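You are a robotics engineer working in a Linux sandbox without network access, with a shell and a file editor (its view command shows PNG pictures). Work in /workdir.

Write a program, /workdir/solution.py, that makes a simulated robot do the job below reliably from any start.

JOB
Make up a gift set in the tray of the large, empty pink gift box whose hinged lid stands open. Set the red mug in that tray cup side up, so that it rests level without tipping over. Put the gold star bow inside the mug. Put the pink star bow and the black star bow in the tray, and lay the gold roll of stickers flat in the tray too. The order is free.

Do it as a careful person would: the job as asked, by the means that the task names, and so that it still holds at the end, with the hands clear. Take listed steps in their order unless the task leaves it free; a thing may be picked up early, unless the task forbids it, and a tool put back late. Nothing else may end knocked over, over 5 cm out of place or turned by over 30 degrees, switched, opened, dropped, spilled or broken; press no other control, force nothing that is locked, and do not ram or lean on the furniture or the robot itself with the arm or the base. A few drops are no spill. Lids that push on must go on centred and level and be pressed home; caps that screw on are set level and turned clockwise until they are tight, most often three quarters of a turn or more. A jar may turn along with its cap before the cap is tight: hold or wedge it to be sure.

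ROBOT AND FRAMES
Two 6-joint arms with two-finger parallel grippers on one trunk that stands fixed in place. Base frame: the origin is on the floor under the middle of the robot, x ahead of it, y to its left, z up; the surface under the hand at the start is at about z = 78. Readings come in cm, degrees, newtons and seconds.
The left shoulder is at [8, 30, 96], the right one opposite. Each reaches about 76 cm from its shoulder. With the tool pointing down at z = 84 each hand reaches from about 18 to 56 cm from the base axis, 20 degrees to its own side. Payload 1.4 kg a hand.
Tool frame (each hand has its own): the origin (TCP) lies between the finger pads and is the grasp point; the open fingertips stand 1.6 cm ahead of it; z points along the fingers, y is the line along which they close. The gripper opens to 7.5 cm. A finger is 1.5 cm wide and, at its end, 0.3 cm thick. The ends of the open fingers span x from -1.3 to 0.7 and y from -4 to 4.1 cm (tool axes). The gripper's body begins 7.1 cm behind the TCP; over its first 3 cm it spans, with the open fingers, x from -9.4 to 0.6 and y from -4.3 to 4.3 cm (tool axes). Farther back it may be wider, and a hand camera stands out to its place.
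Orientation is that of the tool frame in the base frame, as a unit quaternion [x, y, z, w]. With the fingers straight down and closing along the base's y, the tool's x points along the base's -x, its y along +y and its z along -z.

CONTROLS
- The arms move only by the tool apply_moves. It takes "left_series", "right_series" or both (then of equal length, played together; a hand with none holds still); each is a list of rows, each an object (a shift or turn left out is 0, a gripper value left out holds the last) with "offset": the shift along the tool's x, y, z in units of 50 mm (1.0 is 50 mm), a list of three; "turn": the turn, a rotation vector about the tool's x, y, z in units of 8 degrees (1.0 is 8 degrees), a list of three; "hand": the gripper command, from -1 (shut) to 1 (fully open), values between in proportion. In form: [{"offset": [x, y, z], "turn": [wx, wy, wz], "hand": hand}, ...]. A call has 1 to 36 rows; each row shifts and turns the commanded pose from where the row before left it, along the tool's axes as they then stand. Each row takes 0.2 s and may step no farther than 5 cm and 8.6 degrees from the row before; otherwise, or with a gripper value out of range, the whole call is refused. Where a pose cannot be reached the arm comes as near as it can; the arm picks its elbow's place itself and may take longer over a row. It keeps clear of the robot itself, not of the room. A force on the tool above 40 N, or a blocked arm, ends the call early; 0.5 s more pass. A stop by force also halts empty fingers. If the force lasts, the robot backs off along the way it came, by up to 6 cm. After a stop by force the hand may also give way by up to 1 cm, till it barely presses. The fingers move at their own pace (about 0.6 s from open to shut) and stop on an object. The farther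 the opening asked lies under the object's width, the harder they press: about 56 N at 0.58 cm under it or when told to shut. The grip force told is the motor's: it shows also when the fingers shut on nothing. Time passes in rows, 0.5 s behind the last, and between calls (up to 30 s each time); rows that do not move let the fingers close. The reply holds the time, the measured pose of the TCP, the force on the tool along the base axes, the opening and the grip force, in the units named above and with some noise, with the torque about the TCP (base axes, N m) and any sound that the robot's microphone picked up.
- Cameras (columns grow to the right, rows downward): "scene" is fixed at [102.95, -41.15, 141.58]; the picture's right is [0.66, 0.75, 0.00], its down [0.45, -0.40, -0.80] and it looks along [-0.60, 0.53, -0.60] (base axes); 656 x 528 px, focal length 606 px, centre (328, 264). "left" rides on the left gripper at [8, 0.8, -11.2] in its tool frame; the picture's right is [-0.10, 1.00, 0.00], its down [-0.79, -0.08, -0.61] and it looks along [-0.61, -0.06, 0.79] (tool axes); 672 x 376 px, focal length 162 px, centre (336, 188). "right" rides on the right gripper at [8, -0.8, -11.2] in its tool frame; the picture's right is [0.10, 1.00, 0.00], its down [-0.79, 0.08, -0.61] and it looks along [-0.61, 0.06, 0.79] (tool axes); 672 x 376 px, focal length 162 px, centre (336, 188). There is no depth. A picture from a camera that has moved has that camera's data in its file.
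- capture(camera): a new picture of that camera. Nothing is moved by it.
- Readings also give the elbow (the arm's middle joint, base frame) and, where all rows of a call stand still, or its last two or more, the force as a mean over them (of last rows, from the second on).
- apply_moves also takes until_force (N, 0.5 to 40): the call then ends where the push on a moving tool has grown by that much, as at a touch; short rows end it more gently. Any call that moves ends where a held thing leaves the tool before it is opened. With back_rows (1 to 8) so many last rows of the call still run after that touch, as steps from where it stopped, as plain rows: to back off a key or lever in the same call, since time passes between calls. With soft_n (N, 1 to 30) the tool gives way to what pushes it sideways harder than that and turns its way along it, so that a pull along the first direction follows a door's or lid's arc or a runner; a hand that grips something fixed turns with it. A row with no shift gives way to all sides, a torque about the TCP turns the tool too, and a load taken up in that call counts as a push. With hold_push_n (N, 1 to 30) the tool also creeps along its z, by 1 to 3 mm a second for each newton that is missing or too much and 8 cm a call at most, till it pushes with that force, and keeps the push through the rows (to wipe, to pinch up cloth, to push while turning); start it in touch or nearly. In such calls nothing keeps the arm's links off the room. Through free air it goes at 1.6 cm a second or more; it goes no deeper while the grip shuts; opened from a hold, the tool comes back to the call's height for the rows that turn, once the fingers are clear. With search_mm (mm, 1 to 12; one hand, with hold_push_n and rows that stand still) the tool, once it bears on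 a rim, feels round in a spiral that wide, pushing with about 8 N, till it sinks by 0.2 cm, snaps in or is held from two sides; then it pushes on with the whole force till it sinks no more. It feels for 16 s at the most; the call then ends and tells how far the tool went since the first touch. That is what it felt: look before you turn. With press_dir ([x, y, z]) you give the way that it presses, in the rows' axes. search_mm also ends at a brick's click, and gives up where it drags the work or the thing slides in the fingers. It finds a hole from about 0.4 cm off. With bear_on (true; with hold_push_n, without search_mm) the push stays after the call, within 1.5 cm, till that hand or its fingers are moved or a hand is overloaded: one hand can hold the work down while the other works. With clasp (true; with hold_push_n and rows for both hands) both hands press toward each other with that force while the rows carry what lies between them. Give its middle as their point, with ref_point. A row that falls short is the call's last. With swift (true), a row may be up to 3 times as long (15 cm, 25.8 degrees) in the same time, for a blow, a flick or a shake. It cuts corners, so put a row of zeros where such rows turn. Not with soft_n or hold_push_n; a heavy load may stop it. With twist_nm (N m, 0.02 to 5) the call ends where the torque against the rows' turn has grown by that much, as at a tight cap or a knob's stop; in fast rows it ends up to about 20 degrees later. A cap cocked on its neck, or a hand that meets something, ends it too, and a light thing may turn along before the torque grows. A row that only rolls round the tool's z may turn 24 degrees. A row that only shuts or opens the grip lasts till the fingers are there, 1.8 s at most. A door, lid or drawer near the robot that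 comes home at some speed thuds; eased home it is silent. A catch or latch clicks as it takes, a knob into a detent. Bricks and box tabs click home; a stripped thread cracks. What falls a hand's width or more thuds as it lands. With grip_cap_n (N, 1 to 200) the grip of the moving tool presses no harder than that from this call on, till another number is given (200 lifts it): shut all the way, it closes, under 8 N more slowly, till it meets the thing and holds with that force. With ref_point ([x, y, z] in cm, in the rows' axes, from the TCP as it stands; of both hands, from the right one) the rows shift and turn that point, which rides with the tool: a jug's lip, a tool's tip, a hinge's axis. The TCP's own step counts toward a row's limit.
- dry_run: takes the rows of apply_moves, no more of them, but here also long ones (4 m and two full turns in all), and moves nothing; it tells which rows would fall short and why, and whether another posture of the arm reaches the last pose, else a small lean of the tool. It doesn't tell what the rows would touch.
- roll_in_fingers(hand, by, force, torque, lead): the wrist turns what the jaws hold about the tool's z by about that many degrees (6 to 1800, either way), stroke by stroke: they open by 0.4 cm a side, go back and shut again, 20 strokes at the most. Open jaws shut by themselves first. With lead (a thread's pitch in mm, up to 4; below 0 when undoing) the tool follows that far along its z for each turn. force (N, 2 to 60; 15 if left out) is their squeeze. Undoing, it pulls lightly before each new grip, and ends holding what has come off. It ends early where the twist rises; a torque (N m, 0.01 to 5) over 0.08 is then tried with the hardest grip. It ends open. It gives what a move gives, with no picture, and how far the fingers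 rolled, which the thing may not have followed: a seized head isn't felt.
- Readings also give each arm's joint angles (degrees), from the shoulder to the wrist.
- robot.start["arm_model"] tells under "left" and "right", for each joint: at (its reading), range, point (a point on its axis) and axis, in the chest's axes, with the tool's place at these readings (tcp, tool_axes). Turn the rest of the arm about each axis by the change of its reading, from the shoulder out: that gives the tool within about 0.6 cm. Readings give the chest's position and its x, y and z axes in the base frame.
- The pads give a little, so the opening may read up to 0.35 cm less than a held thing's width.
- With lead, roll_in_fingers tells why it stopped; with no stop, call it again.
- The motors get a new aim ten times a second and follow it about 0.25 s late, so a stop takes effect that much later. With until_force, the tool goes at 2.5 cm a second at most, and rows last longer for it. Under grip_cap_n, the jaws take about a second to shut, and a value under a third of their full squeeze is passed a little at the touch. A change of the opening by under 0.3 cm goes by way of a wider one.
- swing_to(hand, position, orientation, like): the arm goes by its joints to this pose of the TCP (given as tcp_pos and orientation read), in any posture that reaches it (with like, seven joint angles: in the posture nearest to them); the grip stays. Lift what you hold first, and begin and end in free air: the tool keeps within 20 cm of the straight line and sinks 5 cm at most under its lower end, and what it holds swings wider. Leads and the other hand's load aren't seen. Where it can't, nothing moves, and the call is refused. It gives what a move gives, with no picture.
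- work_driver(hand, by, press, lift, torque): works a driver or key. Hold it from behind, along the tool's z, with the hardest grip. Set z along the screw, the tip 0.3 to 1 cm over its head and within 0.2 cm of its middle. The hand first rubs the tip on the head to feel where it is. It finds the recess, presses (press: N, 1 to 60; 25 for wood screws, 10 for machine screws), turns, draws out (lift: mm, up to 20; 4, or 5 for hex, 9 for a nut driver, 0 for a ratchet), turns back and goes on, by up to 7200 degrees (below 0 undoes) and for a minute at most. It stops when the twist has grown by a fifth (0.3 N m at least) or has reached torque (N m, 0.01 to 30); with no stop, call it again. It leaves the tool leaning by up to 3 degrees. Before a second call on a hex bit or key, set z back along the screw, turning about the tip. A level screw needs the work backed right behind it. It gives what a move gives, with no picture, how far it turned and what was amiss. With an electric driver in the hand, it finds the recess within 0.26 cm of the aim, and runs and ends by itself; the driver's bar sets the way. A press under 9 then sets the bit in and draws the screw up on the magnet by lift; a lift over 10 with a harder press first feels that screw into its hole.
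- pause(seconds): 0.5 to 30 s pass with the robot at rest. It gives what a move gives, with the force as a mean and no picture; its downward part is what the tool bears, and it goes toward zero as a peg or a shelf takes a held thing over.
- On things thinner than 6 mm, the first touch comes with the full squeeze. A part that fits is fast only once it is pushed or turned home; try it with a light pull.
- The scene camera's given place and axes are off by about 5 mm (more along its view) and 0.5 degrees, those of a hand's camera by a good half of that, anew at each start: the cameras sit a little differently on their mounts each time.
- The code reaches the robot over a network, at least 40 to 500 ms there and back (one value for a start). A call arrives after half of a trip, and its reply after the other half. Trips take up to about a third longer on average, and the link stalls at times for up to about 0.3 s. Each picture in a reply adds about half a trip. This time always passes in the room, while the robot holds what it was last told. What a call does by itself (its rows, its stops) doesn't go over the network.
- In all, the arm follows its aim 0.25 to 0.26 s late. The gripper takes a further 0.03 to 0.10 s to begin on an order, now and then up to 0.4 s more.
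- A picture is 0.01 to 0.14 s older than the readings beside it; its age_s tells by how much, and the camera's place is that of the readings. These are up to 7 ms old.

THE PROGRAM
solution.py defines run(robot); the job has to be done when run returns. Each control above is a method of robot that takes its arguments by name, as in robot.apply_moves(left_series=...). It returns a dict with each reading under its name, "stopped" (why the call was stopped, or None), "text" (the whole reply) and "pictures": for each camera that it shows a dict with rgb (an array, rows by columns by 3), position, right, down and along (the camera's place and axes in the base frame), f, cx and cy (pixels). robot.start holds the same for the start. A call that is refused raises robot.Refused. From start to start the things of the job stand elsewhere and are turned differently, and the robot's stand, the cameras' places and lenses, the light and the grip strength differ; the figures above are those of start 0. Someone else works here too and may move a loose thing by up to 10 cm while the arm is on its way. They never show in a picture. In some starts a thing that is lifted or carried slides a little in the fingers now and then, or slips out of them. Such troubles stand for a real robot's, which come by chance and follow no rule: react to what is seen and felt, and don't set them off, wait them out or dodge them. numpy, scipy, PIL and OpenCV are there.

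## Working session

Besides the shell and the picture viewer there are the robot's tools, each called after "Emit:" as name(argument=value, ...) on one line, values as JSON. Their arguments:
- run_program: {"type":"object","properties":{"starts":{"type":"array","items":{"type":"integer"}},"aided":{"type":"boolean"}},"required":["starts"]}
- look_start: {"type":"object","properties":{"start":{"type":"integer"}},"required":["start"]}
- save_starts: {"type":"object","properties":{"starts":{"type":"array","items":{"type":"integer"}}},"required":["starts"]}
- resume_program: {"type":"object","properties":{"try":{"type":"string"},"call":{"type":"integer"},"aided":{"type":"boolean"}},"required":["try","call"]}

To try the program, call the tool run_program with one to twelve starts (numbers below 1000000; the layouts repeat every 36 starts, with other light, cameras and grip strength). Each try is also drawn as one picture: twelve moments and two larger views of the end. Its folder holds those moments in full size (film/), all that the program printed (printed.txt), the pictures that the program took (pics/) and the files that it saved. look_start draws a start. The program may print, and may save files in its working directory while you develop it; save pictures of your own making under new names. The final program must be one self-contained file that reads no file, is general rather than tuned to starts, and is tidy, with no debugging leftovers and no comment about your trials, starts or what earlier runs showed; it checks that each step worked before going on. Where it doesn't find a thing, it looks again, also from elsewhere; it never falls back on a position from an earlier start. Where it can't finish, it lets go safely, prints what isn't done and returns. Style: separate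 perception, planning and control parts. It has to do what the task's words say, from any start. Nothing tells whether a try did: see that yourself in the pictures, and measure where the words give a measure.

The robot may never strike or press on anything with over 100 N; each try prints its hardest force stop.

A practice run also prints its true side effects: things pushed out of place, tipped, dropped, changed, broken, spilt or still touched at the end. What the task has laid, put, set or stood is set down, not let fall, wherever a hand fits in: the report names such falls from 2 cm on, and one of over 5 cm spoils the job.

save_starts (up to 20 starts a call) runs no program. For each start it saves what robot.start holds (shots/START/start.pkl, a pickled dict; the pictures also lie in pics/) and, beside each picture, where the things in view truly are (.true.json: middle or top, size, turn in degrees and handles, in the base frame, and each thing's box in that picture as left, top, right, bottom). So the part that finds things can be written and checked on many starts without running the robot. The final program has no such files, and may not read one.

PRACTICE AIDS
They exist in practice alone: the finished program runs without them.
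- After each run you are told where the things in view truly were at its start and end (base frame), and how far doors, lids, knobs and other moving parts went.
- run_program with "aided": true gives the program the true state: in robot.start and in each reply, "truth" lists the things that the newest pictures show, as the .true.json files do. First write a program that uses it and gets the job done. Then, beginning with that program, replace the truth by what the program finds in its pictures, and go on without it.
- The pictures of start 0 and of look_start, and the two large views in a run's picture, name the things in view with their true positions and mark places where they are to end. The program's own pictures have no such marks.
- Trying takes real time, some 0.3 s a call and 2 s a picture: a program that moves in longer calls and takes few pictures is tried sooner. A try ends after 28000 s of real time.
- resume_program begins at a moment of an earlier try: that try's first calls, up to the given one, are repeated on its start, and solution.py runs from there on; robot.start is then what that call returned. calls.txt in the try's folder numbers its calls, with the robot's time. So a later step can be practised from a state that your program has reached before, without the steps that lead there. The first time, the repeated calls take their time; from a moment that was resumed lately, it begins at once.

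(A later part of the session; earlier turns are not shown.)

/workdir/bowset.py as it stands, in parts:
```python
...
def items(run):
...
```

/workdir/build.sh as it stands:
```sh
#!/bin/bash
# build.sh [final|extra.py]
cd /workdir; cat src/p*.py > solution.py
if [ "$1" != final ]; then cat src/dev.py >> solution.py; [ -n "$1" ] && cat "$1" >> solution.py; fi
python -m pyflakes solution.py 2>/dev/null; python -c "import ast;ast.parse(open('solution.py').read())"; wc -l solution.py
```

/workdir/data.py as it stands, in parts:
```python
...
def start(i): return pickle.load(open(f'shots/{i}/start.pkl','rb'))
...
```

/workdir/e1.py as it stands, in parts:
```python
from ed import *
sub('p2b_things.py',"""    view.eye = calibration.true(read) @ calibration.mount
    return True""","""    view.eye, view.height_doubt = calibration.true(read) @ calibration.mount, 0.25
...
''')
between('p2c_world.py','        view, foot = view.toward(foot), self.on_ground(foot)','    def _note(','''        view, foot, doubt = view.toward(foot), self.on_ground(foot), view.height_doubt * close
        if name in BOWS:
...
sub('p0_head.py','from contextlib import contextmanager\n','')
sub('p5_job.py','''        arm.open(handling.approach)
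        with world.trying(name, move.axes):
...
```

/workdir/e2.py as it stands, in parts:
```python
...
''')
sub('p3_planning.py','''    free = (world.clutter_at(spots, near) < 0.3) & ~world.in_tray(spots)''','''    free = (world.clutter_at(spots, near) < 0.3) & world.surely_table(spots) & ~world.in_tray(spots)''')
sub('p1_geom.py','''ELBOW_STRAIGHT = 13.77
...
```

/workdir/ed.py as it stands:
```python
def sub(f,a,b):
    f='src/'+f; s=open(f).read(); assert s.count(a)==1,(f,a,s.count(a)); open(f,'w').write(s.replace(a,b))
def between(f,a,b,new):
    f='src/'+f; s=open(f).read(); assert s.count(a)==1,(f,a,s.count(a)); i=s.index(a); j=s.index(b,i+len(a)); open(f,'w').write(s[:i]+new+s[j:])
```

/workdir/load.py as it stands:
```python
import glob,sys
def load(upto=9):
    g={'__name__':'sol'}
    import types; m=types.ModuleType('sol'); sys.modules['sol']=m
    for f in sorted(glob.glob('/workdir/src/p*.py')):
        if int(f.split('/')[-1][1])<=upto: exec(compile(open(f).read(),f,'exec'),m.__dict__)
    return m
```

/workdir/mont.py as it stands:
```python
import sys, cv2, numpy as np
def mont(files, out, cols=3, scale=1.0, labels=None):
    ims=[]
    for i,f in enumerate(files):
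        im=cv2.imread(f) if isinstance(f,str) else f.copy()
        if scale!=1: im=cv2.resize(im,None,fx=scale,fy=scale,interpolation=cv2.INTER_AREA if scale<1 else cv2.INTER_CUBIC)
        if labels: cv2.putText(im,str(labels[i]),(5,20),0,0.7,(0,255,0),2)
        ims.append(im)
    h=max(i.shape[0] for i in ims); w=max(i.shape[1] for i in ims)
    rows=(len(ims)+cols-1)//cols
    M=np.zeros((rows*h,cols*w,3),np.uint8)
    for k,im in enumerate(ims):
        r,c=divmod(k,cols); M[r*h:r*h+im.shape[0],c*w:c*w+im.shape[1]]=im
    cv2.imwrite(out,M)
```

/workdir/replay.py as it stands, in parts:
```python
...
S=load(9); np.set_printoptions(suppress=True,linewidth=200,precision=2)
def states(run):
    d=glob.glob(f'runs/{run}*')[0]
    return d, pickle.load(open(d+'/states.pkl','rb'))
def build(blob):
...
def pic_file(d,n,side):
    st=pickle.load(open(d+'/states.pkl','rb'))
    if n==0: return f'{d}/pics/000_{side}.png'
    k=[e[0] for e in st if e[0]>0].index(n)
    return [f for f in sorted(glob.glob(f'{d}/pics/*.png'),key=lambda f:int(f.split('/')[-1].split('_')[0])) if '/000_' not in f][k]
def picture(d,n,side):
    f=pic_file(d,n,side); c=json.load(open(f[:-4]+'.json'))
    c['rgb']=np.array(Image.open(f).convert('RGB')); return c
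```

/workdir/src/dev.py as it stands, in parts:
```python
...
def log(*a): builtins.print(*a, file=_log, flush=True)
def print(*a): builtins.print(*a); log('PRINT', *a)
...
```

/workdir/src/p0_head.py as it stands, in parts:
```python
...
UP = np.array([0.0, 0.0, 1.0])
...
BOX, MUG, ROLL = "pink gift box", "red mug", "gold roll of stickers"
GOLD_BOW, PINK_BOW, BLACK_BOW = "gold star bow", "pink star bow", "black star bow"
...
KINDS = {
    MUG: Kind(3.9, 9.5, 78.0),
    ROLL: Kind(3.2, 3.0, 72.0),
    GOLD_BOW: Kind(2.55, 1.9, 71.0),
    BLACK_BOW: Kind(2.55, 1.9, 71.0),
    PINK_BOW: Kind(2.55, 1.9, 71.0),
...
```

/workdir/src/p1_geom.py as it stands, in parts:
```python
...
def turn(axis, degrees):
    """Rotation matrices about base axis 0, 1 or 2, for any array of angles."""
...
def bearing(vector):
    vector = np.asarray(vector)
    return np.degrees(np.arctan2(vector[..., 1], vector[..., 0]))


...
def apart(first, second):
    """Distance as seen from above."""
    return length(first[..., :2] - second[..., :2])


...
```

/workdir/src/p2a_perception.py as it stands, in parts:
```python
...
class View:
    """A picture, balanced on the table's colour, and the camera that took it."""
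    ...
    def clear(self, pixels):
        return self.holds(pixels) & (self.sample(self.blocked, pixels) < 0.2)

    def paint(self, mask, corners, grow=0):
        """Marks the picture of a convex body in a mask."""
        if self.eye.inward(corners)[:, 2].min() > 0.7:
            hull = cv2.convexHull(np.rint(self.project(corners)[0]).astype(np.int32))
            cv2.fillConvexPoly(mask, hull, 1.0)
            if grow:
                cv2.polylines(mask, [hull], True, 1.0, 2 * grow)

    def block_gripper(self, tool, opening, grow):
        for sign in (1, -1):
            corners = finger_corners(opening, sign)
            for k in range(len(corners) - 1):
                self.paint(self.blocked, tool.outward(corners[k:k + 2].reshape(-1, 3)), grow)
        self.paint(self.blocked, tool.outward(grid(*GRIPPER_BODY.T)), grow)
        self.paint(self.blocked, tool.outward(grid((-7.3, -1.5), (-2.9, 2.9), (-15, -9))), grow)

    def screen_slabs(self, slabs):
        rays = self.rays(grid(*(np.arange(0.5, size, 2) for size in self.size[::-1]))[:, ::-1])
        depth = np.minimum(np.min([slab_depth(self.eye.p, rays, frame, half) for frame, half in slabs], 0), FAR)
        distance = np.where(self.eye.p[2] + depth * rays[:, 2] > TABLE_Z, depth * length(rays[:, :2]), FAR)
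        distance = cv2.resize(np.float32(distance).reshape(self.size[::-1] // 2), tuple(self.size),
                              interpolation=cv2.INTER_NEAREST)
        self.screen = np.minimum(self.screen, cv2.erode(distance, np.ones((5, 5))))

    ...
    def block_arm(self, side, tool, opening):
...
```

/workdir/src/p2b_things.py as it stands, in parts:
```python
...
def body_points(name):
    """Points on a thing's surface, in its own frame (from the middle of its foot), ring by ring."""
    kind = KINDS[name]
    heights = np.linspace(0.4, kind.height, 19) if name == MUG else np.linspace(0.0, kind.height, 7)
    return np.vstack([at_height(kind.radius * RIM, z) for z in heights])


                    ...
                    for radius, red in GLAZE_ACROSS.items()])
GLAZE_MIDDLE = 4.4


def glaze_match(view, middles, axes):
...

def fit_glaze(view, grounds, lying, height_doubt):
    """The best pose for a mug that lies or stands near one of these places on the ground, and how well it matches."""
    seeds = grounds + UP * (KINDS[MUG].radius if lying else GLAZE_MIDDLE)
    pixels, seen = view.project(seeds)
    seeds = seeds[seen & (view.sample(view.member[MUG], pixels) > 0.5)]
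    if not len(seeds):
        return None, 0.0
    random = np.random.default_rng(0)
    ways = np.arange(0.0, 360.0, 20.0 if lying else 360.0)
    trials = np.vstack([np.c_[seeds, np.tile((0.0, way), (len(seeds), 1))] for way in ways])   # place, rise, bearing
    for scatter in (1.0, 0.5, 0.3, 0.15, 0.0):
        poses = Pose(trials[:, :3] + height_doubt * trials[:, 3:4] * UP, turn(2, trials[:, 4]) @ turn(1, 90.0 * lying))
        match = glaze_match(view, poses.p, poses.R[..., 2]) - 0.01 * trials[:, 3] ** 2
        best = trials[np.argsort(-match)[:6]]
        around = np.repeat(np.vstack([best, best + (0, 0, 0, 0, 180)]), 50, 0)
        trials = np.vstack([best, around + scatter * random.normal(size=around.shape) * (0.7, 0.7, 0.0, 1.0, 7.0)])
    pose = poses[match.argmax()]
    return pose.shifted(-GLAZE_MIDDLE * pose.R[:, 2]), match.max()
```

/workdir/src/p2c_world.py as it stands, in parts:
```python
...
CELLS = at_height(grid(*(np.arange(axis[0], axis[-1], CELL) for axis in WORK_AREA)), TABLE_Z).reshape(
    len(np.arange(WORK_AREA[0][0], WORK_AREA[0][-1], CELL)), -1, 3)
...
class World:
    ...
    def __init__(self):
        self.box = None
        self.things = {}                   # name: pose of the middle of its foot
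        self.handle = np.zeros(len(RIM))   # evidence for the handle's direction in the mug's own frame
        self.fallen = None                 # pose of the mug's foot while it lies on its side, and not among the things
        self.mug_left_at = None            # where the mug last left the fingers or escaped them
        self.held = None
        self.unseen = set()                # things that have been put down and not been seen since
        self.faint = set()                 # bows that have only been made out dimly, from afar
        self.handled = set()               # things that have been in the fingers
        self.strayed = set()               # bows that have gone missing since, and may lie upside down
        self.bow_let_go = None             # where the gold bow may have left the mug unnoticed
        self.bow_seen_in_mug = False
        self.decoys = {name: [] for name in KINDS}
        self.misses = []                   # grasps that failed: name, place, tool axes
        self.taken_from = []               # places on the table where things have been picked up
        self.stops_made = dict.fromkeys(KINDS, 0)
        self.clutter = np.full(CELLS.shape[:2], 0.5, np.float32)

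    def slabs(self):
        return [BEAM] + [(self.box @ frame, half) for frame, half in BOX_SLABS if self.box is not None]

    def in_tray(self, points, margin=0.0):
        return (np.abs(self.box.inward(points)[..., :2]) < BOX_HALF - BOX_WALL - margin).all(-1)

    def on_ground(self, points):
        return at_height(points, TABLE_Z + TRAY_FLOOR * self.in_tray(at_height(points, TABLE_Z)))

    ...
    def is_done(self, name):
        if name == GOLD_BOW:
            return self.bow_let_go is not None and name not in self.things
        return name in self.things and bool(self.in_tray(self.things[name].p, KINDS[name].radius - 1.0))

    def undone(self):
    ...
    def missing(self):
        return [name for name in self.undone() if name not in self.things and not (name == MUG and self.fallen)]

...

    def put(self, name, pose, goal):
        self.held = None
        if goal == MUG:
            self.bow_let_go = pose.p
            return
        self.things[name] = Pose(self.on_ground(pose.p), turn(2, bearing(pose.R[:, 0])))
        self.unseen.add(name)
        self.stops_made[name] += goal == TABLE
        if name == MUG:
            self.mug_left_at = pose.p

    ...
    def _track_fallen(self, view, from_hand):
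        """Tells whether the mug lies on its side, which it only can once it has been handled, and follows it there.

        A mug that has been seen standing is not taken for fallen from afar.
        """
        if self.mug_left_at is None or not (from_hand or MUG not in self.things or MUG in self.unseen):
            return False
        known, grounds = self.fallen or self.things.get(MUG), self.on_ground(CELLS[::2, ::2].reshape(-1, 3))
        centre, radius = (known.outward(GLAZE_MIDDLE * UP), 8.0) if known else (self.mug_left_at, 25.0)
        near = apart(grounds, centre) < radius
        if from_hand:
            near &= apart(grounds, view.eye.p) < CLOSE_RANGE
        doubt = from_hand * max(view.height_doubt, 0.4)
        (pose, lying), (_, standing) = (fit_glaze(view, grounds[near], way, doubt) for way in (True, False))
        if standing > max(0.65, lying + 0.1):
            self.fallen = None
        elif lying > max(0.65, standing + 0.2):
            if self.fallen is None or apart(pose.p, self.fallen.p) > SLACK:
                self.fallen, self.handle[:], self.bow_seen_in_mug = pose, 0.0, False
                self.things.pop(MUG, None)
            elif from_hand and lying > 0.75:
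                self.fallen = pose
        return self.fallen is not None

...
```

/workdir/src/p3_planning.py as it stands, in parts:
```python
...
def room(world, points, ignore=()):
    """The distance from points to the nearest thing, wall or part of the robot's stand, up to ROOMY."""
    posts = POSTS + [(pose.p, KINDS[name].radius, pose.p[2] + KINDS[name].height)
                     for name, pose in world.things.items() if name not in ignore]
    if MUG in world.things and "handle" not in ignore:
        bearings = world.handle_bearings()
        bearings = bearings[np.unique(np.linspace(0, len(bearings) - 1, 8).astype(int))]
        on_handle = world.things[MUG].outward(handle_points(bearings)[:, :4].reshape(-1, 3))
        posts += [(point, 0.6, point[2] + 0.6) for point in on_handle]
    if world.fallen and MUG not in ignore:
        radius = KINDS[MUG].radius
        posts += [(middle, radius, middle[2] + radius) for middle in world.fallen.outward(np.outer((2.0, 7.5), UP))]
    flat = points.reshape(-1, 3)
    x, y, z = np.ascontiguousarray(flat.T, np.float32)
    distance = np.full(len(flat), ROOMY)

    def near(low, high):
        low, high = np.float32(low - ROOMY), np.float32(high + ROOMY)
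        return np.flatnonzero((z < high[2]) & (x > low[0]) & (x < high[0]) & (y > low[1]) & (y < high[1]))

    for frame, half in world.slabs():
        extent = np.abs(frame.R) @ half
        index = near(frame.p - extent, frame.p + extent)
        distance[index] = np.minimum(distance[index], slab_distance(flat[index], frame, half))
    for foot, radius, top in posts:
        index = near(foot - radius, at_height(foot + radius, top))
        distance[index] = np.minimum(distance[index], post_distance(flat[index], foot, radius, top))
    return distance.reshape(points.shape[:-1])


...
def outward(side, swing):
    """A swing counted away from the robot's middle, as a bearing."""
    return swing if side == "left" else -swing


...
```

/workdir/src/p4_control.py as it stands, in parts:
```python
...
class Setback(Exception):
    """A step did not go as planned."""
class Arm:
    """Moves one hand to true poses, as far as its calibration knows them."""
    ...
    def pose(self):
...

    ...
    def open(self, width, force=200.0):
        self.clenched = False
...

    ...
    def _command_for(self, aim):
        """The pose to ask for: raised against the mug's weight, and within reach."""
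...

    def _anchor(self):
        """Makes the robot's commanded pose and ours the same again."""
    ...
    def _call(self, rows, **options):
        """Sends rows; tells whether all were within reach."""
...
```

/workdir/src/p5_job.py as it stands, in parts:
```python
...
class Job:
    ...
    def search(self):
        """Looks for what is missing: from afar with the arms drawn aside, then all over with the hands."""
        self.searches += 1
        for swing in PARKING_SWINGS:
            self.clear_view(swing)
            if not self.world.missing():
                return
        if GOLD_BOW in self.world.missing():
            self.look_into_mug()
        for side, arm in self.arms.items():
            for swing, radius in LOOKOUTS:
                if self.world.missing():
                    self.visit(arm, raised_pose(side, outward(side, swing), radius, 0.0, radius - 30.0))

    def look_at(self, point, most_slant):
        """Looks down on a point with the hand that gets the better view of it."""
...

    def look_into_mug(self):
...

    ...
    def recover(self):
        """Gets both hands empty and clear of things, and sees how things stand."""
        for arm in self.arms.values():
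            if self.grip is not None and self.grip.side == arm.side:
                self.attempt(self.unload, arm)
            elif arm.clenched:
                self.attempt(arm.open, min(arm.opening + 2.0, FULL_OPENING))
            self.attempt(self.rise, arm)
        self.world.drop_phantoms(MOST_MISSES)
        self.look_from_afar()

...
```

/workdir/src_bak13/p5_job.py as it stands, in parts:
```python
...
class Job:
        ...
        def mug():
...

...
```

```bash
cd /workdir && python3 - <<'E'
from replay import *
from mont import mont
F=[];L=[]
for run,lst in (('055_start907',[(192,'scene'),(226,'right'),(232,'right')]),('055_start923',[(177,'scene'),(191,'left'),(199,'right')])):
    d,_=states(run)
    for n,s in lst: F.append(pic_file(d,n,s)); L.append(f'{run[-3:]} {n}')
mont(F,'v/tilt.png',3,0.9,L)
E
```

```text
(no output)
```

View /workdir/v/tilt.png

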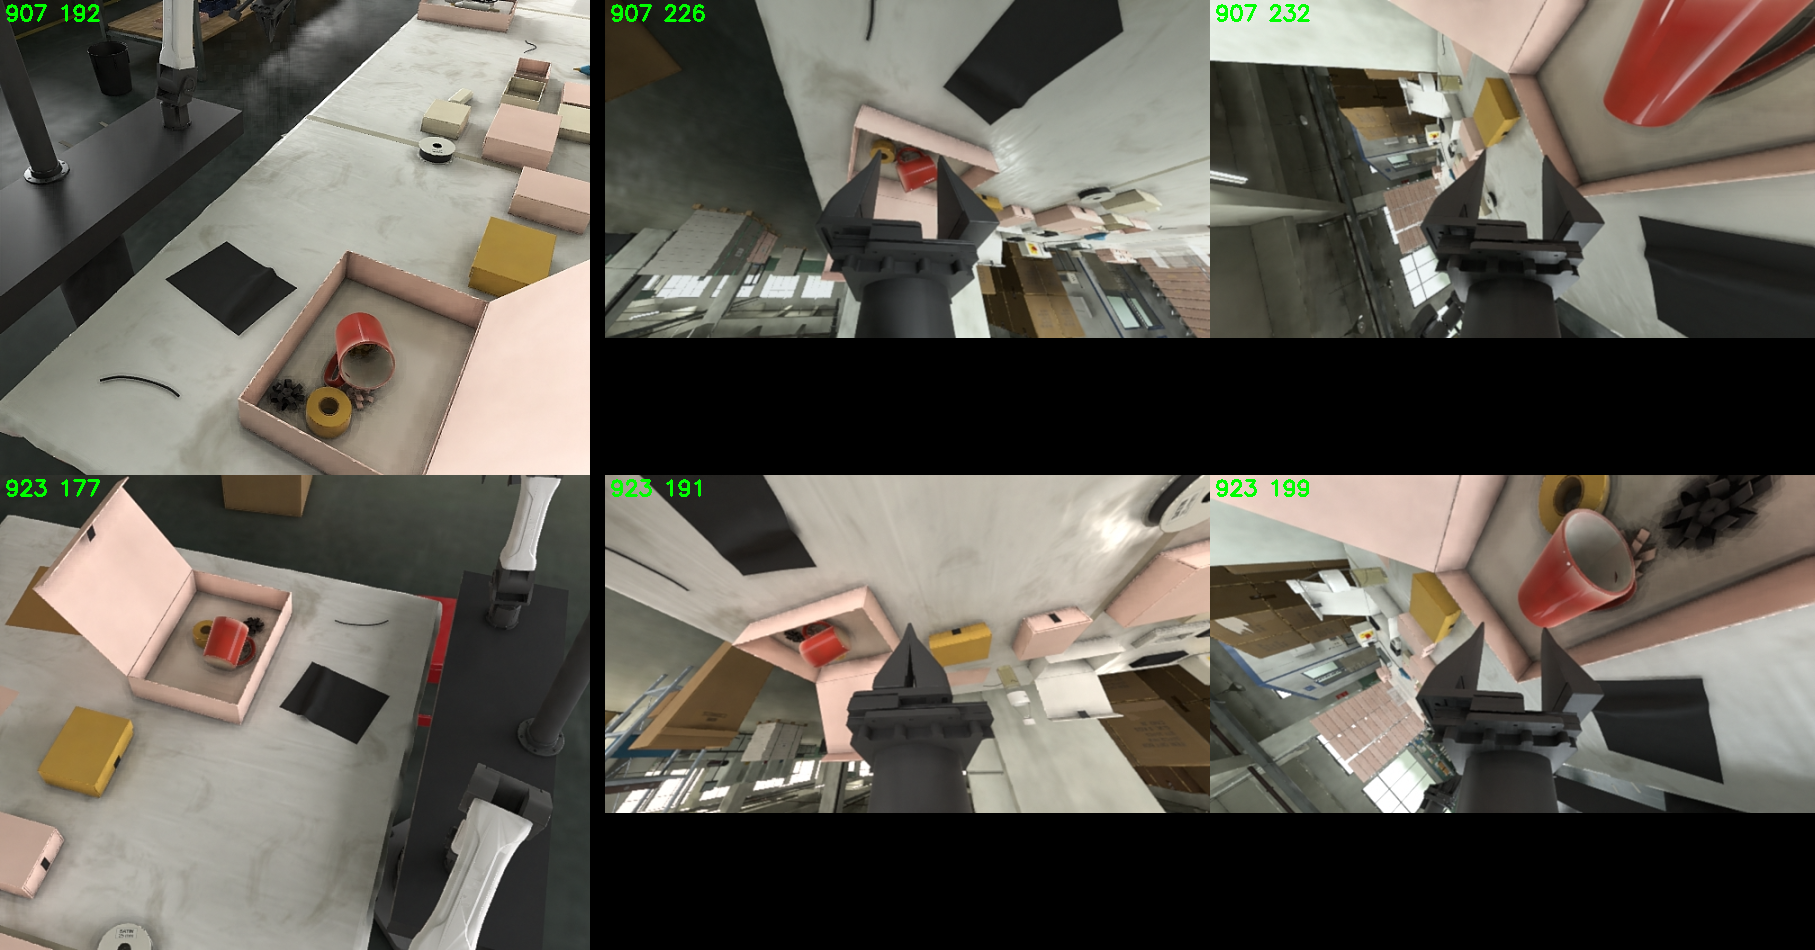

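```bash
cd /workdir && cp -r src src_bak15a && PYTHONPATH=. python3 - <<'E'
from ed import sub
sub('p2b_things.py','''def fit_glaze(view, grounds, lying, height_doubt):
    """The best pose for a mug that lies or stands near one of these places on the ground, and how well it matches."""
    seeds = grounds + UP * (KINDS[MUG].radius if lying else GLAZE_MIDDLE)
''','''def fit_glaze(view, grounds, lean, height_doubt):
    """The best pose for a mug that leans so far near one of these places on the ground, and how well it matches."""
    seeds = grounds + UP * (turn(1, lean) @ (-KINDS[MUG].radius, 0.0, GLAZE_MIDDLE))
''')
sub('p2b_things.py','20.0 if lying else 360.0','20.0 if lean else 360.0')
sub('p2b_things.py','turn(1, 90.0 * lying))','turn(1, lean))')
sub('p2c_world.py','for way in (True, False))','for way in (90.0, 0.0))')
E
./build.sh; cat load.py
cat > t_lean.py <<'E'
from replay import *
import os,time
from multiprocessing import Pool
LE=(0.,60.,70.,80.,90.,105.)
def work(run):
    d,st=states(run); out=[]; handled=None; last=None
    for n,side,b,a,T in st:
        W,A,g=build(b); W2,A2,_=build(a)
        if W.held==S.MUG: handled=True
        if not handled or W.held==S.MUG or W.box is None or n==0: continue
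        m=[t for t in (T or []) if t['name']=='mug']
        if not m: continue
        if side!='scene' and not A2[side].calibration.known: continue
        v=S.View(picture(d,n,side))
        if side!='scene':
            v.eye=A2[side].pose@A2[side].calibration.mount; v.block_gripper(A2[side].pose,A2[side].opening,2)
            if g is not None and W.held: v.paint(v.blocked,(A2[side].pose@g).outward(S.body_points(W.held)),6)
        else:
            for s,arm in A.items(): v.block_arm(s,arm.pose,arm.opening)
        v.screen_slabs(W.slabs())
        c=np.array(m[0]['centre'],float)
        grounds=W.on_ground(S.CELLS[::2,::2].reshape(-1,3)); near=S.apart(grounds,c)<8
        if side!='scene': near&=S.apart(grounds,v.eye.p)<S.CLOSE_RANGE
        doubt=(side!='scene')*0.4
        t=time.process_time()
        r=[S.fit_glaze(v,grounds[near],w,doubt)[1] for w in LE]
        if max(r)>0: out.append((run,n,side,m[0].get('tilt',0),np.round(r,2),round(time.process_time()-t,2)))
    return out
if __name__=='__main__':
    runs=[r.split('/')[1] for p in sys.argv[1:] for r in sorted(glob.glob(f'runs/{p}*')) if os.path.exists(r+'/states.pkl')]
    R=sum(Pool(3).map(work,runs,1),[]); pickle.dump(R,open('lean.pkl','wb'))
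    print(LE, 'time', np.mean([r[5] for r in R]), max(r[5] for r in R))
    for r in R:
        if 30<r[3]<85: print(*r)
    for name,sel in (('standing',lambda t:t<10),('flat',lambda t:t>=85)):
        Q=[r for r in R if sel(r[3])]; print(name,len(Q))
        k=0 if name=='standing' else 4
        for r in sorted(Q,key=lambda r:-(max(r[4][[1,2,3,5]])-max(r[4][k],0.5)))[:8]: print(*r)
E
python3 t_lean.py 054 055
```

```text
2588 solution.py
import glob,sys
def load(upto=9):
    g={'__name__':'sol'}
    import types; m=types.ModuleType('sol'); sys.modules['sol']=m
    for f in sorted(glob.glob('/workdir/src/p*.py')):
        if int(f.split('/')[-1][1])<=upto: exec(compile(open(f).read(),f,'exec'),m.__dict__)
    return m
(0.0, 60.0, 70.0, 80.0, 90.0, 105.0) time 0.26 0.34
055_start907 184 scene 68 [-0.19 -0.09 -0.02  0.28  0.22  0.33] 0.24
055_start907 187 scene 68 [-0.17 -0.09 -0.02  0.26  0.22  0.33] 0.24
055_start907 192 scene 68 [-0.17  0.23 -0.02  0.27  0.22  0.33] 0.22
055_start907 226 right 68 [0.19 0.53 0.37 0.42 0.3  0.32] 0.22
055_start907 229 scene 68 [-0.18 -0.1  -0.01  0.26  0.22  0.33] 0.23
055_start907 232 right 68 [0.04 0.67 0.67 0.63 0.61 0.61] 0.28
055_start907 235 scene 68 [-0.18  0.22 -0.02  0.25  0.22  0.33] 0.24
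055_start907 236 scene 68 [-0.18  0.21 -0.02  0.27  0.2   0.32] 0.24
055_start907 241 scene 68 [-0.17 -0.09 -0.03  0.28  0.21  0.32] 0.24
055_start907 247 right 68 [0.52 0.63 0.65 0.62 0.61 0.61] 0.25
055_start907 281 right 68 [0.2  0.53 0.43 0.43 0.29 0.32] 0.22
055_start907 290 scene 68 [-0.19 -0.1  -0.02  0.27  0.22  0.33] 0.23
055_start907 295 scene 68 [-0.17 -0.09 -0.02  0.29  0.21  0.33] 0.24
055_start907 301 right 68 [-0.36  0.7   0.8   0.63  0.41  0.65] 0.28
055_start907 335 right 68 [0.22 0.53 0.35 0.4  0.3  0.32] 0.22
055_start907 344 scene 68 [-0.18 -0.1  -0.03  0.28  0.21  0.32] 0.22
055_start907 349 scene 68 [-0.17 -0.09 -0.02  0.28  0.21  0.33] 0.23
055_start907 355 right 68 [-0.39  0.69  0.8   0.61  0.38  0.64] 0.26
055_start907 389 right 68 [0.21 0.53 0.52 0.38 0.3  0.32] 0.23
055_start907 398 scene 68 [-0.18  0.21 -0.02  0.25  0.22  0.34] 0.23
055_start907 403 scene 68 [-0.18  0.23 -0.02  0.29  0.21  0.34] 0.22
055_start907 409 right 68 [-0.36  0.7   0.8   0.62  0.39  0.64] 0.25
055_start907 443 right 68 [0.17 0.54 0.49 0.41 0.31 0.22] 0.26
055_start923 169 scene 70 [0.5  0.6  0.58 0.54 0.51 0.5 ] 0.21
055_start923 172 scene 70 [-0.11  0.71  0.71  0.63  0.53  0.64] 0.29
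055_start923 177 scene 70 [-0.11  0.7   0.71  0.63  0.53  0.64] 0.29
055_start923 191 left 70 [-0.09 -0.05  0.08  0.07 -0.08  0.  ] 0.15
055_start923 194 scene 70 [-0.11  0.7   0.71  0.62  0.53  0.64] 0.3
055_start923 199 right 70 [0.22 0.56 0.82 0.67 0.48 0.63] 0.26
055_start923 204 scene 70 [-0.1   0.7   0.71  0.63  0.53  0.64] 0.31
standing 108
054_start776 420 right 0 [0.58 0.62 0.63 0.59 0.59 0.54] 0.19
054_start727 270 scene 0 [0.28 0.42 0.1  0.43 0.13 0.54] 0.23
054_start776 337 right 0 [0.59 0.62 0.63 0.59 0.59 0.55] 0.2
055_start941 296 scene 0 [0.34 0.5  0.49 0.39 0.51 0.54] 0.22
054_start776 252 right 0 [-0.06 -0.37  0.52  0.53  0.49  0.43] 0.21
054_start776 351 right 0 [-0.36  0.01  0.53  0.05  0.51  0.51] 0.18
054_start776 434 right 0 [-0.35 -0.09  0.53  0.52  0.43  0.51] 0.2
054_start776 503 right 0 [0.59 0.62 0.62 0.59 0.59 0.54] 0.2
flat 87
054_start727 226 left 89 [0.29 0.51 0.56 0.47 0.48 0.62] 0.3
054_start902 183 scene 89 [-0.22  0.6   0.67  0.78  0.77  0.82] 0.26
054_start902 157 scene 89 [0.05 0.38 0.56 0.75 0.74 0.78] 0.29
054_start712 154 scene 89 [-0.41  0.19  0.39  0.66  0.66  0.69] 0.25
054_start712 151 scene 89 [0.51 0.51 0.54 0.67 0.65 0.65] 0.29
054_start712 161 left 89 [-0.11  0.39 -0.01  0.3   0.5   0.51] 0.25
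055_start941 230 scene 89 [0.14 0.64 0.71 0.75 0.74 0.72] 0.28
054_start712 181 left 89 [0.47 0.08 0.22 0.4  0.68 0.68] 0.26
```

```bash
cd /workdir && PYTHONPATH=. python3 - <<'E'
from ed import sub
sub('p2c_world.py','''        (pose, lying), (_, standing) = (fit_glaze(view, grounds[near], way, doubt) for way in (90.0, 0.0))
''','''        (_, standing), flat, propped = (fit_glaze(view, grounds[near], lean, doubt) for lean in LEANS)
        pose, lying = propped if propped[1] > flat[1] + 0.1 else flat
''')
sub('p2b_things.py','''GLAZE_MIDDLE = 4.4
''','''GLAZE_MIDDLE = 4.4
LEANS = (0.0, 90.0, 70.0)   # of the mug when it stands, lies flat, and lies with its mouth on a bow or the roll
''')
sub('p3_planning.py','''    radius = KINDS[MUG].radius
    axes = turn(2, bearing(mug.R[:, 2]) + twist * shares) @ turn(1, 90.0 * (1.0 - shares))
''','''    radius, lean = KINDS[MUG].radius, np.degrees(np.arccos(mug.R[2, 2]))
    axes = turn(2, bearing(mug.R[:, 2]) + twist * shares) @ turn(1, lean * (1.0 - shares))
''')
sub('p2c_world.py','''        self.strayed = set() ''','''        self.dropped = set()               # things that have slipped out of them, and may not rest level
        self.strayed = set() ''')
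sub('p2c_world.py','''        return name in self.things and bool(self.in_tray(self.things[name].p, KINDS[name].radius - 1.0))
''','''        if name not in self.things or name in self.dropped:
            return False
        return bool(self.in_tray(self.things[name].p, KINDS[name].radius - 1.0))
''')
sub('p2c_world.py','''        self.held = None
        self.decoys[name].clear()
''','''        self.held = None
        self.dropped.add(name)
        self.decoys[name].clear()
''')
sub('p2c_world.py','''    def put(self, name, pose, goal):
        self.held = None
''','''    def put(self, name, pose, goal):
        self.held = None
        self.dropped.discard(name)
''')
sub('p5_job.py','''        if GOLD_BOW in self.world.missing():
            self.look_into_mug()
''','''        if MUG in self.world.missing() and self.world.mug_left_at is not None:
            self.look_at(self.world.on_ground(self.world.mug_left_at), 35.0)
        if GOLD_BOW in self.world.missing():
            self.look_into_mug()
''')
E
cat src/p4_control.py; cat x_slip.py; cat x_resume.py
```

```text
# ======================================================================================
# Control
# ======================================================================================

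ROW_SHIFT, ROW_TURN, ROWS_PER_CALL = 5.0, 8.0, 36   # the units and the limit of apply_moves
FREE_PACE, LADEN_PACE, FINE_PACE = 4.0, 2.5, 1.2    # cm a row
TURN_PACE, BEND_PACE = 6.5, 5.0                     # degrees a row, of the tool and of the elbow
EASY_BEND = 50.0                                    # under which the hand strays unless the elbow goes slower
LEAST_LEVER = 7.0                                   # damps corrections that the joints have little lever for
MUG_SAG = 0.00062                                   # radians that a joint gives for each cm of the mug's lever


class Setback(Exception):
    """A step did not go as planned."""


class Arm:
    """Moves one hand to true poses, as far as its calibration knows them."""

    def __init__(self, robot, side):
        self.robot, self.side = robot, side
        self._take(robot.start)
        self.aim = self.command = self.read   # the command is the aim, raised against the sag of a load
        self.adrift = False                   # whether the robot's own commanded pose may differ from ours
        self.clenched = self.bears_mug = False
        self.told_mount = self.read.inverse() @ camera_pose(robot.start["pictures"][side])
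        self.calibration = Calibration(side, self.told_mount)
        self.mount_fitted = False
        self.bearing_looks = 0

    @property
    def pose(self):
        return self.calibration.true(self.read)

    def holds(self, name):
        low, high = HANDLING[name].widths
        return self.clenched and low < self.opening < high

    def view(self, picture=None):
        """What the hand's camera sees, with the gripper masked."""
        view = View(picture or self.robot.capture(camera=self.side)["pictures"][self.side])
        self.read = view.eye @ self.told_mount.inverse()
        if not self.mount_fitted and self.opening > FULL_OPENING - 0.2:
            mount = fit_mount(view, self.read, self.opening)
            if mount is not None:
                self.calibration.mount, self.mount_fitted = mount, True
        view.eye = self.pose @ self.calibration.mount
        view.block_gripper(self.pose, self.opening, 2 if self.mount_fitted else 6)
        return view

    def follow(self, path, pace):
        """Runs along a dense path through free air."""
        if self.adrift:
            self._anchor()
        path = self.calibration.read(path)
        corners = [self.aim]
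        for k in range(len(path.p)):
            if k == len(path.p) - 1 or self._steps(corners[-1], path[k + 1], pace) > 1:
                corners.append(path[k])
        self._run(corners[1:], pace)
        self._anchor()

    def go(self, target, pace=LADEN_PACE, slack=0.0):
        """Goes straight to a pose, unless it is within `slack` of it as seen from above."""
        if apart(target.p, self.pose.p) >= slack:
            self._run([self.calibration.read(target)], pace)

    def settle(self, target, tolerance=0.15):
        """Takes out what friction and sag leave between the hand and a pose close by."""
        for _ in range(4):
            error = target.p - self.pose.p
            if length(error * (1.0, 1.0, 0.3)) < tolerance:
                return
            self._nudge(error * (1.0, 1.0, 0.7))

    def lower(self, target):
        """Goes down to a pose in short steps, stopping where it meets something; tells the height left."""
        friction = 0.7 + 0.02 * apart(target.p, SWING_AXIS[self.side]) + 0.5 * self.bears_mug
        most_lag = max(friction, self.read.p[2] - self.aim.p[2] + 1.1)
        for _ in range(20):
            error = target.p - self.pose.p
            if error[2] > -0.12 or self.read.p[2] - self.aim.p[2] > most_lag:
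                break
            self._nudge(at_height(0.7 * error * (np.abs(error) > 0.08), 0.0), min(-error[2], 1.0))
        return self.pose.p[2] - target.p[2]

    def rest_mug(self):
        """Stops bearing the mug's weight, so that the ground takes it."""
        self.bears_mug = False
        self._run([Pose(at_height(self.aim.p, self.read.p[2] - 0.6), self.aim.R)], FINE_PACE / 2)

    def open(self, width, force=200.0):
        self.clenched = False
        self._call([{"hand": 2 * width / FULL_OPENING - 1}], grip_cap_n=force)

    def shut(self, force):
        self.clenched = True
        self._call([{"hand": -1.0}], grip_cap_n=force)
        for _ in range(3):
            before = self.opening
            self._call([{}])
            if abs(self.opening - before) < 0.08:
                return

    def _nudge(self, shift, drop=0.0):
        """Shifts the aim by the three big joints alone, which does not stir up the wrist's friction, and lowers it."""
        joints = inverse_kinematics(self.side, self.aim)[0]
        axes = np.array([UP, *[heading(joints[0] + 90.0)] * 2])
        sweeps = np.cross(axes, self.aim.p - [SWING_AXIS[self.side], *arm_points(self.side, joints)[:2]])
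        turns = np.linalg.solve(sweeps @ sweeps.T + LEAST_LEVER ** 2 * np.eye(3), sweeps @ shift)
        tipping = from_vector(np.degrees(turns @ axes))
        self._run([Pose(self.aim.p + turns @ sweeps - drop * UP, tipping @ self.aim.R)], FINE_PACE)

    def _steps(self, first, last, pace):
        """How many rows a short way should take."""
        before, after = (inverse_kinematics(self.side, pose)[0][..., 2] - ELBOW_STRAIGHT for pose in (first, last))
        bend_pace = BEND_PACE * np.clip(before * after / EASY_BEND ** 2, 0.1, 1.0)
        spin = length(to_vector(np.swapaxes(first.R, -1, -2) @ last.R))
        return np.max([length(last.p - first.p) / pace, spin / TURN_PACE, np.abs(after - before) / bend_pace], 0)

    def _split(self, first, last, pace):
        """The shift and the turn of each row of a straight way."""
        shift, spin = last.p - first.p, to_vector(first.R.T @ last.R)
        shares = np.linspace(0.0, 1.0, 25)
        line = Pose(first.p + np.outer(shares, shift), first.R @ from_vector(np.outer(shares, spin)))
        steps = np.r_[0.0, np.cumsum(self._steps(line[:-1], line[1:], pace))]
        count = max(int(np.ceil(steps[-1] - 0.05)), 1)
        ends = np.interp(np.linspace(0.0, steps[-1], count + 1), steps, shares)
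        return [(share * shift, share * spin) for share in np.diff(ends)]

    def _command_for(self, aim):
        """The pose to ask for: raised against the mug's weight, and within reach."""
        if self.bears_mug:
            levers = aim.p - arm_points(self.side, inverse_kinematics(self.side, aim)[0])[:3]
            lifts = MUG_SAG * np.cross(levers, UP)
            aim = Pose(aim.p + np.cross(lifts, levers).sum(0), from_vector(np.degrees(lifts.sum(0))) @ aim.R)
        return within_reach(self.side, aim)

    def _anchor(self):
        """Makes the robot's commanded pose and ours the same again."""
        orientation = Rotation.from_matrix(self.command.R).as_quat().tolist()
        try:
            self._take(self.robot.swing_to(hand=self.side, position=self.command.p.tolist(),
                                           orientation=orientation, like=self.joints))
            self.adrift = False
        except self.robot.Refused:
            self.adrift = True

    def _run(self, aims, pace):
        rows, last = [], self.command
        for corner in map(self._command_for, aims):
            for shift, spin in self._split(last, corner, pace):
                rows.append({"offset": (shift @ last.R / ROW_SHIFT).tolist(), "turn": (spin / ROW_TURN).tolist()})
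                last = Pose(last.p + shift, last.R @ from_vector(spin))
        self.aim, self.command = aims[-1], last
        for first in range(0, len(rows), ROWS_PER_CALL):
            if not self._call(rows[first:first + ROWS_PER_CALL]):
                break

    def _call(self, rows, **options):
        """Sends rows; tells whether all were within reach."""
        try:
            reply = self.robot.apply_moves(**{f"{self.side}_series": rows}, **options)
            self._take(reply)
            trouble, short = reply["stopped"], any("out of reach" in key for key in reply)
        except self.robot.Refused as refusal:
            trouble, short = str(refusal), True
        if trouble or short:
            self.bears_mug &= self.holds(MUG)
            self.aim, self.command, self.adrift = self.read, self._command_for(self.read), True
        if trouble:
            raise Setback(f"the {self.side} arm was stopped: {trouble}")
        return not short

    def _take(self, reply):
        side = self.side
        self.read = Pose(np.array(reply[f"{side}_tcp_pos"], float),
                         Rotation.from_quat(reply[f"{side}_orientation"]).as_matrix())
        self.joints = list(reply[f"{side}_joint angles"])
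        self.opening = reply[f"{side}_grip_width"]

# experiment: each thing slips once, at a phase that depends on the start
_slipped = {}; _job = {}
_init = Job.__init__
def _init2(job, robot):
    _init(job, robot); _job['j'] = job; _job['seed'] = int(robot.start['pictures']['scene']['rgb'][::37, ::41].sum()) % 3
Job.__init__ = _init2
_call0 = Arm._call
def _call1(arm, rows, **k):
    job = _job['j']; g = job.grip
    if g is not None and g.side == arm.side and arm.clenched and 'offset' in rows[0] and not _slipped.get(g.name):
        phase = (list(KINDS).index(g.name) + _job['seed']) % 3
        _job[g.name] = _job.get(g.name, 0) + 1
        if (phase == 0 and _job[g.name] == 1) or (phase == 1 and _job[g.name] == 2) or (phase == 2 and _job[g.name] >= 3 and len(rows) >= 4):
            _slipped[g.name] = True
            _call0(arm, rows[:max(1, (2 * len(rows)) // 3)])
            log('PRINT INJECT', g.name, phase, arm.pose.p)
            _call0(arm, [{'hand': 2 * min(arm.opening + 1.0, 7.5) / 7.5 - 1}, {}, {}, {}])
            _call0(arm, [{'hand': -1.0}], grip_cap_n=HANDLING[g.name].force); _call0(arm, [{}] * 4)
            arm.bears_mug &= arm.holds(MUG)
            arm.aim, arm.command, arm.adrift = arm.read, arm._command_for(arm.read), True
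            arm._anchor()
            raise Setback('injected slip of ' + g.name)
    return _call0(arm, rows, **k)
Arm._call = _call1

# experiment: go on from a moment at which the mug has fallen
_run1 = Job.run
def _run2(job):
    r = job.robot
    job.world.bow_let_go = job.world.mug_left_at = np.array(LEFT_AT, float); job.world.handled = set(KINDS)
    for arm in job.arms.values(): arm.adrift = True; arm.open(FULL_OPENING)
    _run1(job)
Job.run = _run2
_init0 = Job.__init__
def _init1(job, robot):
    pics = {}
    for c in ('left', 'right', 'scene'): pics.update(robot.capture(camera=c)['pictures'])
    robot.start = dict(robot.start, pictures=pics)
    _init0(job, robot)
Job.__init__ = _init1
```

```bash
cd /workdir && grep -l "left the tool" runs/05*/log.txt runs/04*/log.txt 2>/dev/null | head -20; for f in $(grep -l "left the tool" runs/05*/log.txt runs/04[5-9]*/log.txt | head -3); do echo == $f; grep -B2 -A8 "left the tool" $f | grep -v truth | sed -E 's/lag .* F/F/' | cut -c1-220 | head -16; done
```

```text
runs/054_start885/log.txt
runs/040_start471/log.txt
runs/045_start633/log.txt
== runs/054_start885/log.txt
LOOK [148] left True twist [-0.8 -1.4  1.8] shift [ 0.3   0.2  -0.26] grip [ 5.64 -3.7   6.35] up [ 0.04 -0.01  1.  ] | gold r[ 76.5 -13.2] pink s[ 74.2 -26. ] black [ 73.5 -20.2] h3
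  [149] t198.8 l rows 16 at [57.15 16.74 94.64] [-15.  48.  -0.] F [-0.  0. -1.] w 0.0 g 40.0 stopped in row 16 (left hand): the held thing left the tool; the commanded pose is now the measured one
PRINT Setback: the left arm was stopped: stopped in row 16 (left hand): the held thing left the tool; the commanded pose is now the measured one
RECOVER ['red mug'] set()
LOOK [150] scene None | gold r[ 76.5 -13.2] pink s[ 74.2 -26. ] black [ 73.5 -20.2] red mu[62.3 19.4] h26
  [152] t204.0 l rows 14 at [31.79 55.45 96.97] [45. 21. -0.] F [-2. -2.  1.] w 0.0 g 39.8 
PICK red mug right [21. 75.  0.] rim -1 -> tray [74.84 -4.33 78.3 ] cost 18.9
  [154] t205.8 r rows 1 at [ 31.41 -55.49  97.07] [-45.  20.  -0.] F [ 0.  0. -0.] w 3.26 g 0.0 
  [155] t213.7 r rows 36 at [63.55 13.33 95.28] [21. 74. -1.] F [-8. -7.  0.] w 3.26 g 0.0 
  [156] t219.3 r rows 25 at [63.29 15.49 92.4 ] [21. 76. -0.] F [6. 5. 2.] w 3.26 g 0.0 
== runs/045_start633/log.txt
SEARCH ['red mug'] set()
  [191] t284.9 r rows 21 at [39.72  3.77 95.85] [50. 63. -2.] F [0. 0. 0.] w 0.0 g 39.7 stopped in row 1 (right hand): the held thing left the tool; the commanded pose is now the measured one
PRINT Setback: the right arm was stopped: stopped in row 1 (right hand): the held thing left the tool; the commanded pose is now the measured one
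LOOK [192] scene None | gold r[ 74.6 -14. ] pink s[ 72.  -20.6] black [ 73.1 -26.7] h2
  [193] t288.3 l rows 6 at [12.46 65.44 97.34] [79. 21. -0.] F [1. 3. 2.] w 2.41 g 0.0 
  [196] t296.6 r rows 29 at [ 12.42 -65.28  97.04] [-80.  20.   0.] F [-0.  3. -2.] w 0.0 g 40.0 
LOOK [198] scene None | gold r[ 74.6 -14. ] pink s[ 72.  -20.6] black [ 73.1 -26.7] h2
  [199] t300.8 r rows 6 at [ 31.54 -55.7   96.73] [-45.  20.   0.] F [ 4. -4.  2.] w 0.0 g 39.4 
  [201] t305.6 l rows 16 at [34.91 22.15 96.96] [-15.   0.  -0.] F [-5.  2. -2.] w 2.41 g 0.0 
```

```bash
cd /workdir && grep -H "left the tool\|slipped" runs/*/printed.txt | grep -v inject | sed -E 's/the commanded pose.*//; s/runs.//; s/.printed.txt//' | cut -c1-150 | tail -20; sed -n 1,12p runs/*1028/printed.txt | cut -c1-200
```

```text
016_start21:Setback: the left arm was stopped: stopped in row 8 (left hand): the held thing left the tool; 
016_start4:Setback: the gold star bow slipped out
027_start147:Setback: the right arm was stopped: stopped in row 4 (right hand): the held thing left the tool; 
028_start186:Setback: the right arm was stopped: stopped in row 1 (right hand): the held thing left the tool; 
033_start262:Setback: the left arm was stopped: stopped in row 2 (left hand): the held thing left the tool; 
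033_start267:Setback: the right arm was stopped: stopped in row 9 (right hand): the held thing left the tool; 
034_start309:Setback: the right arm was stopped: stopped in row 7 (right hand): the held thing left the tool; 
036_start410:Setback: the red mug slipped out
038_start428:Setback: the red mug slipped out
038_start433:Setback: the red mug slipped out
040_start471:Setback: the right arm was stopped: stopped in row 8 (right hand): the held thing left the tool; 
045_start633:Setback: the red mug slipped out
045_start633:Setback: the right arm was stopped: stopped in row 1 (right hand): the held thing left the tool; 
049_start1015:Setback: the red mug slipped out
049_start1015:Setback: the left arm was stopped: stopped in row 1 (left hand): the held thing left the tool; 
050_start1028:Setback: the red mug slipped out
050_start1028:Setback: the right arm was stopped: stopped in row 1 (right hand): the held thing left the tool; 
054_start885:Setback: the left arm was stopped: stopped in row 16 (left hand): the held thing left the tool; 
Setback: the red mug slipped out
Setback: the right arm was stopped: stopped in row 1 (right hand): the held thing left the tool; the commanded pose is now the measured one
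Not done: red mug
Setback: the gold star bow is not where it was
The gift set is made up.
Setback: the fingers did not get the red mug
Setback: the right hand did not get to the red mug
Setback: the right hand did not get to the red mug
Setback: the right hand did not get to the red mug
Not done: red mug
The gift set is made up.
```

```bash
cd /workdir && PYTHONPATH=. python3 - <<'E'
from ed import sub
sub('p5_job.py','''            elif arm.clenched:
''','''            if self.grip is None and arm.clenched:
''')
E
cat > x_slip_tray.py <<'E'

# experiment: two of the small things slip out over the tray, once each
_job = {}
_init = Job.__init__
def _init2(job, robot):
    _init(job, robot); _job.clear(); _job['j'] = job
    rng = np.random.default_rng(int(robot.start['pictures']['scene']['rgb'][::37, ::41].sum()))
    _job['todo'] = {ROLL, (PINK_BOW, BLACK_BOW)[rng.integers(2)]}
Job.__init__ = _init2
_follow0 = Arm.follow
def _follow1(arm, path, pace):
    job = _job['j']; g = job.grip
    _follow0(arm, path, pace)
    if g is None or g.name not in _job['todo'] or not job.world.in_tray((path @ g.pose).p[-1], 2.0): return
    _job['todo'].discard(g.name)
    log('PRINT INJECT', g.name, arm.pose.p)
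    arm._call([{'hand': 1.0}, {}, {}, {}])
    arm._call([{'hand': -1.0}], grip_cap_n=200.0); arm._call([{}] * 4)
    arm.aim, arm.command, arm.adrift = arm.read, arm._command_for(arm.read), True
    arm._anchor()
    raise Setback('injected drop')
Arm.follow = _follow1
E
./build.sh x_topple_tray.py
```

```text
2625 solution.py
```

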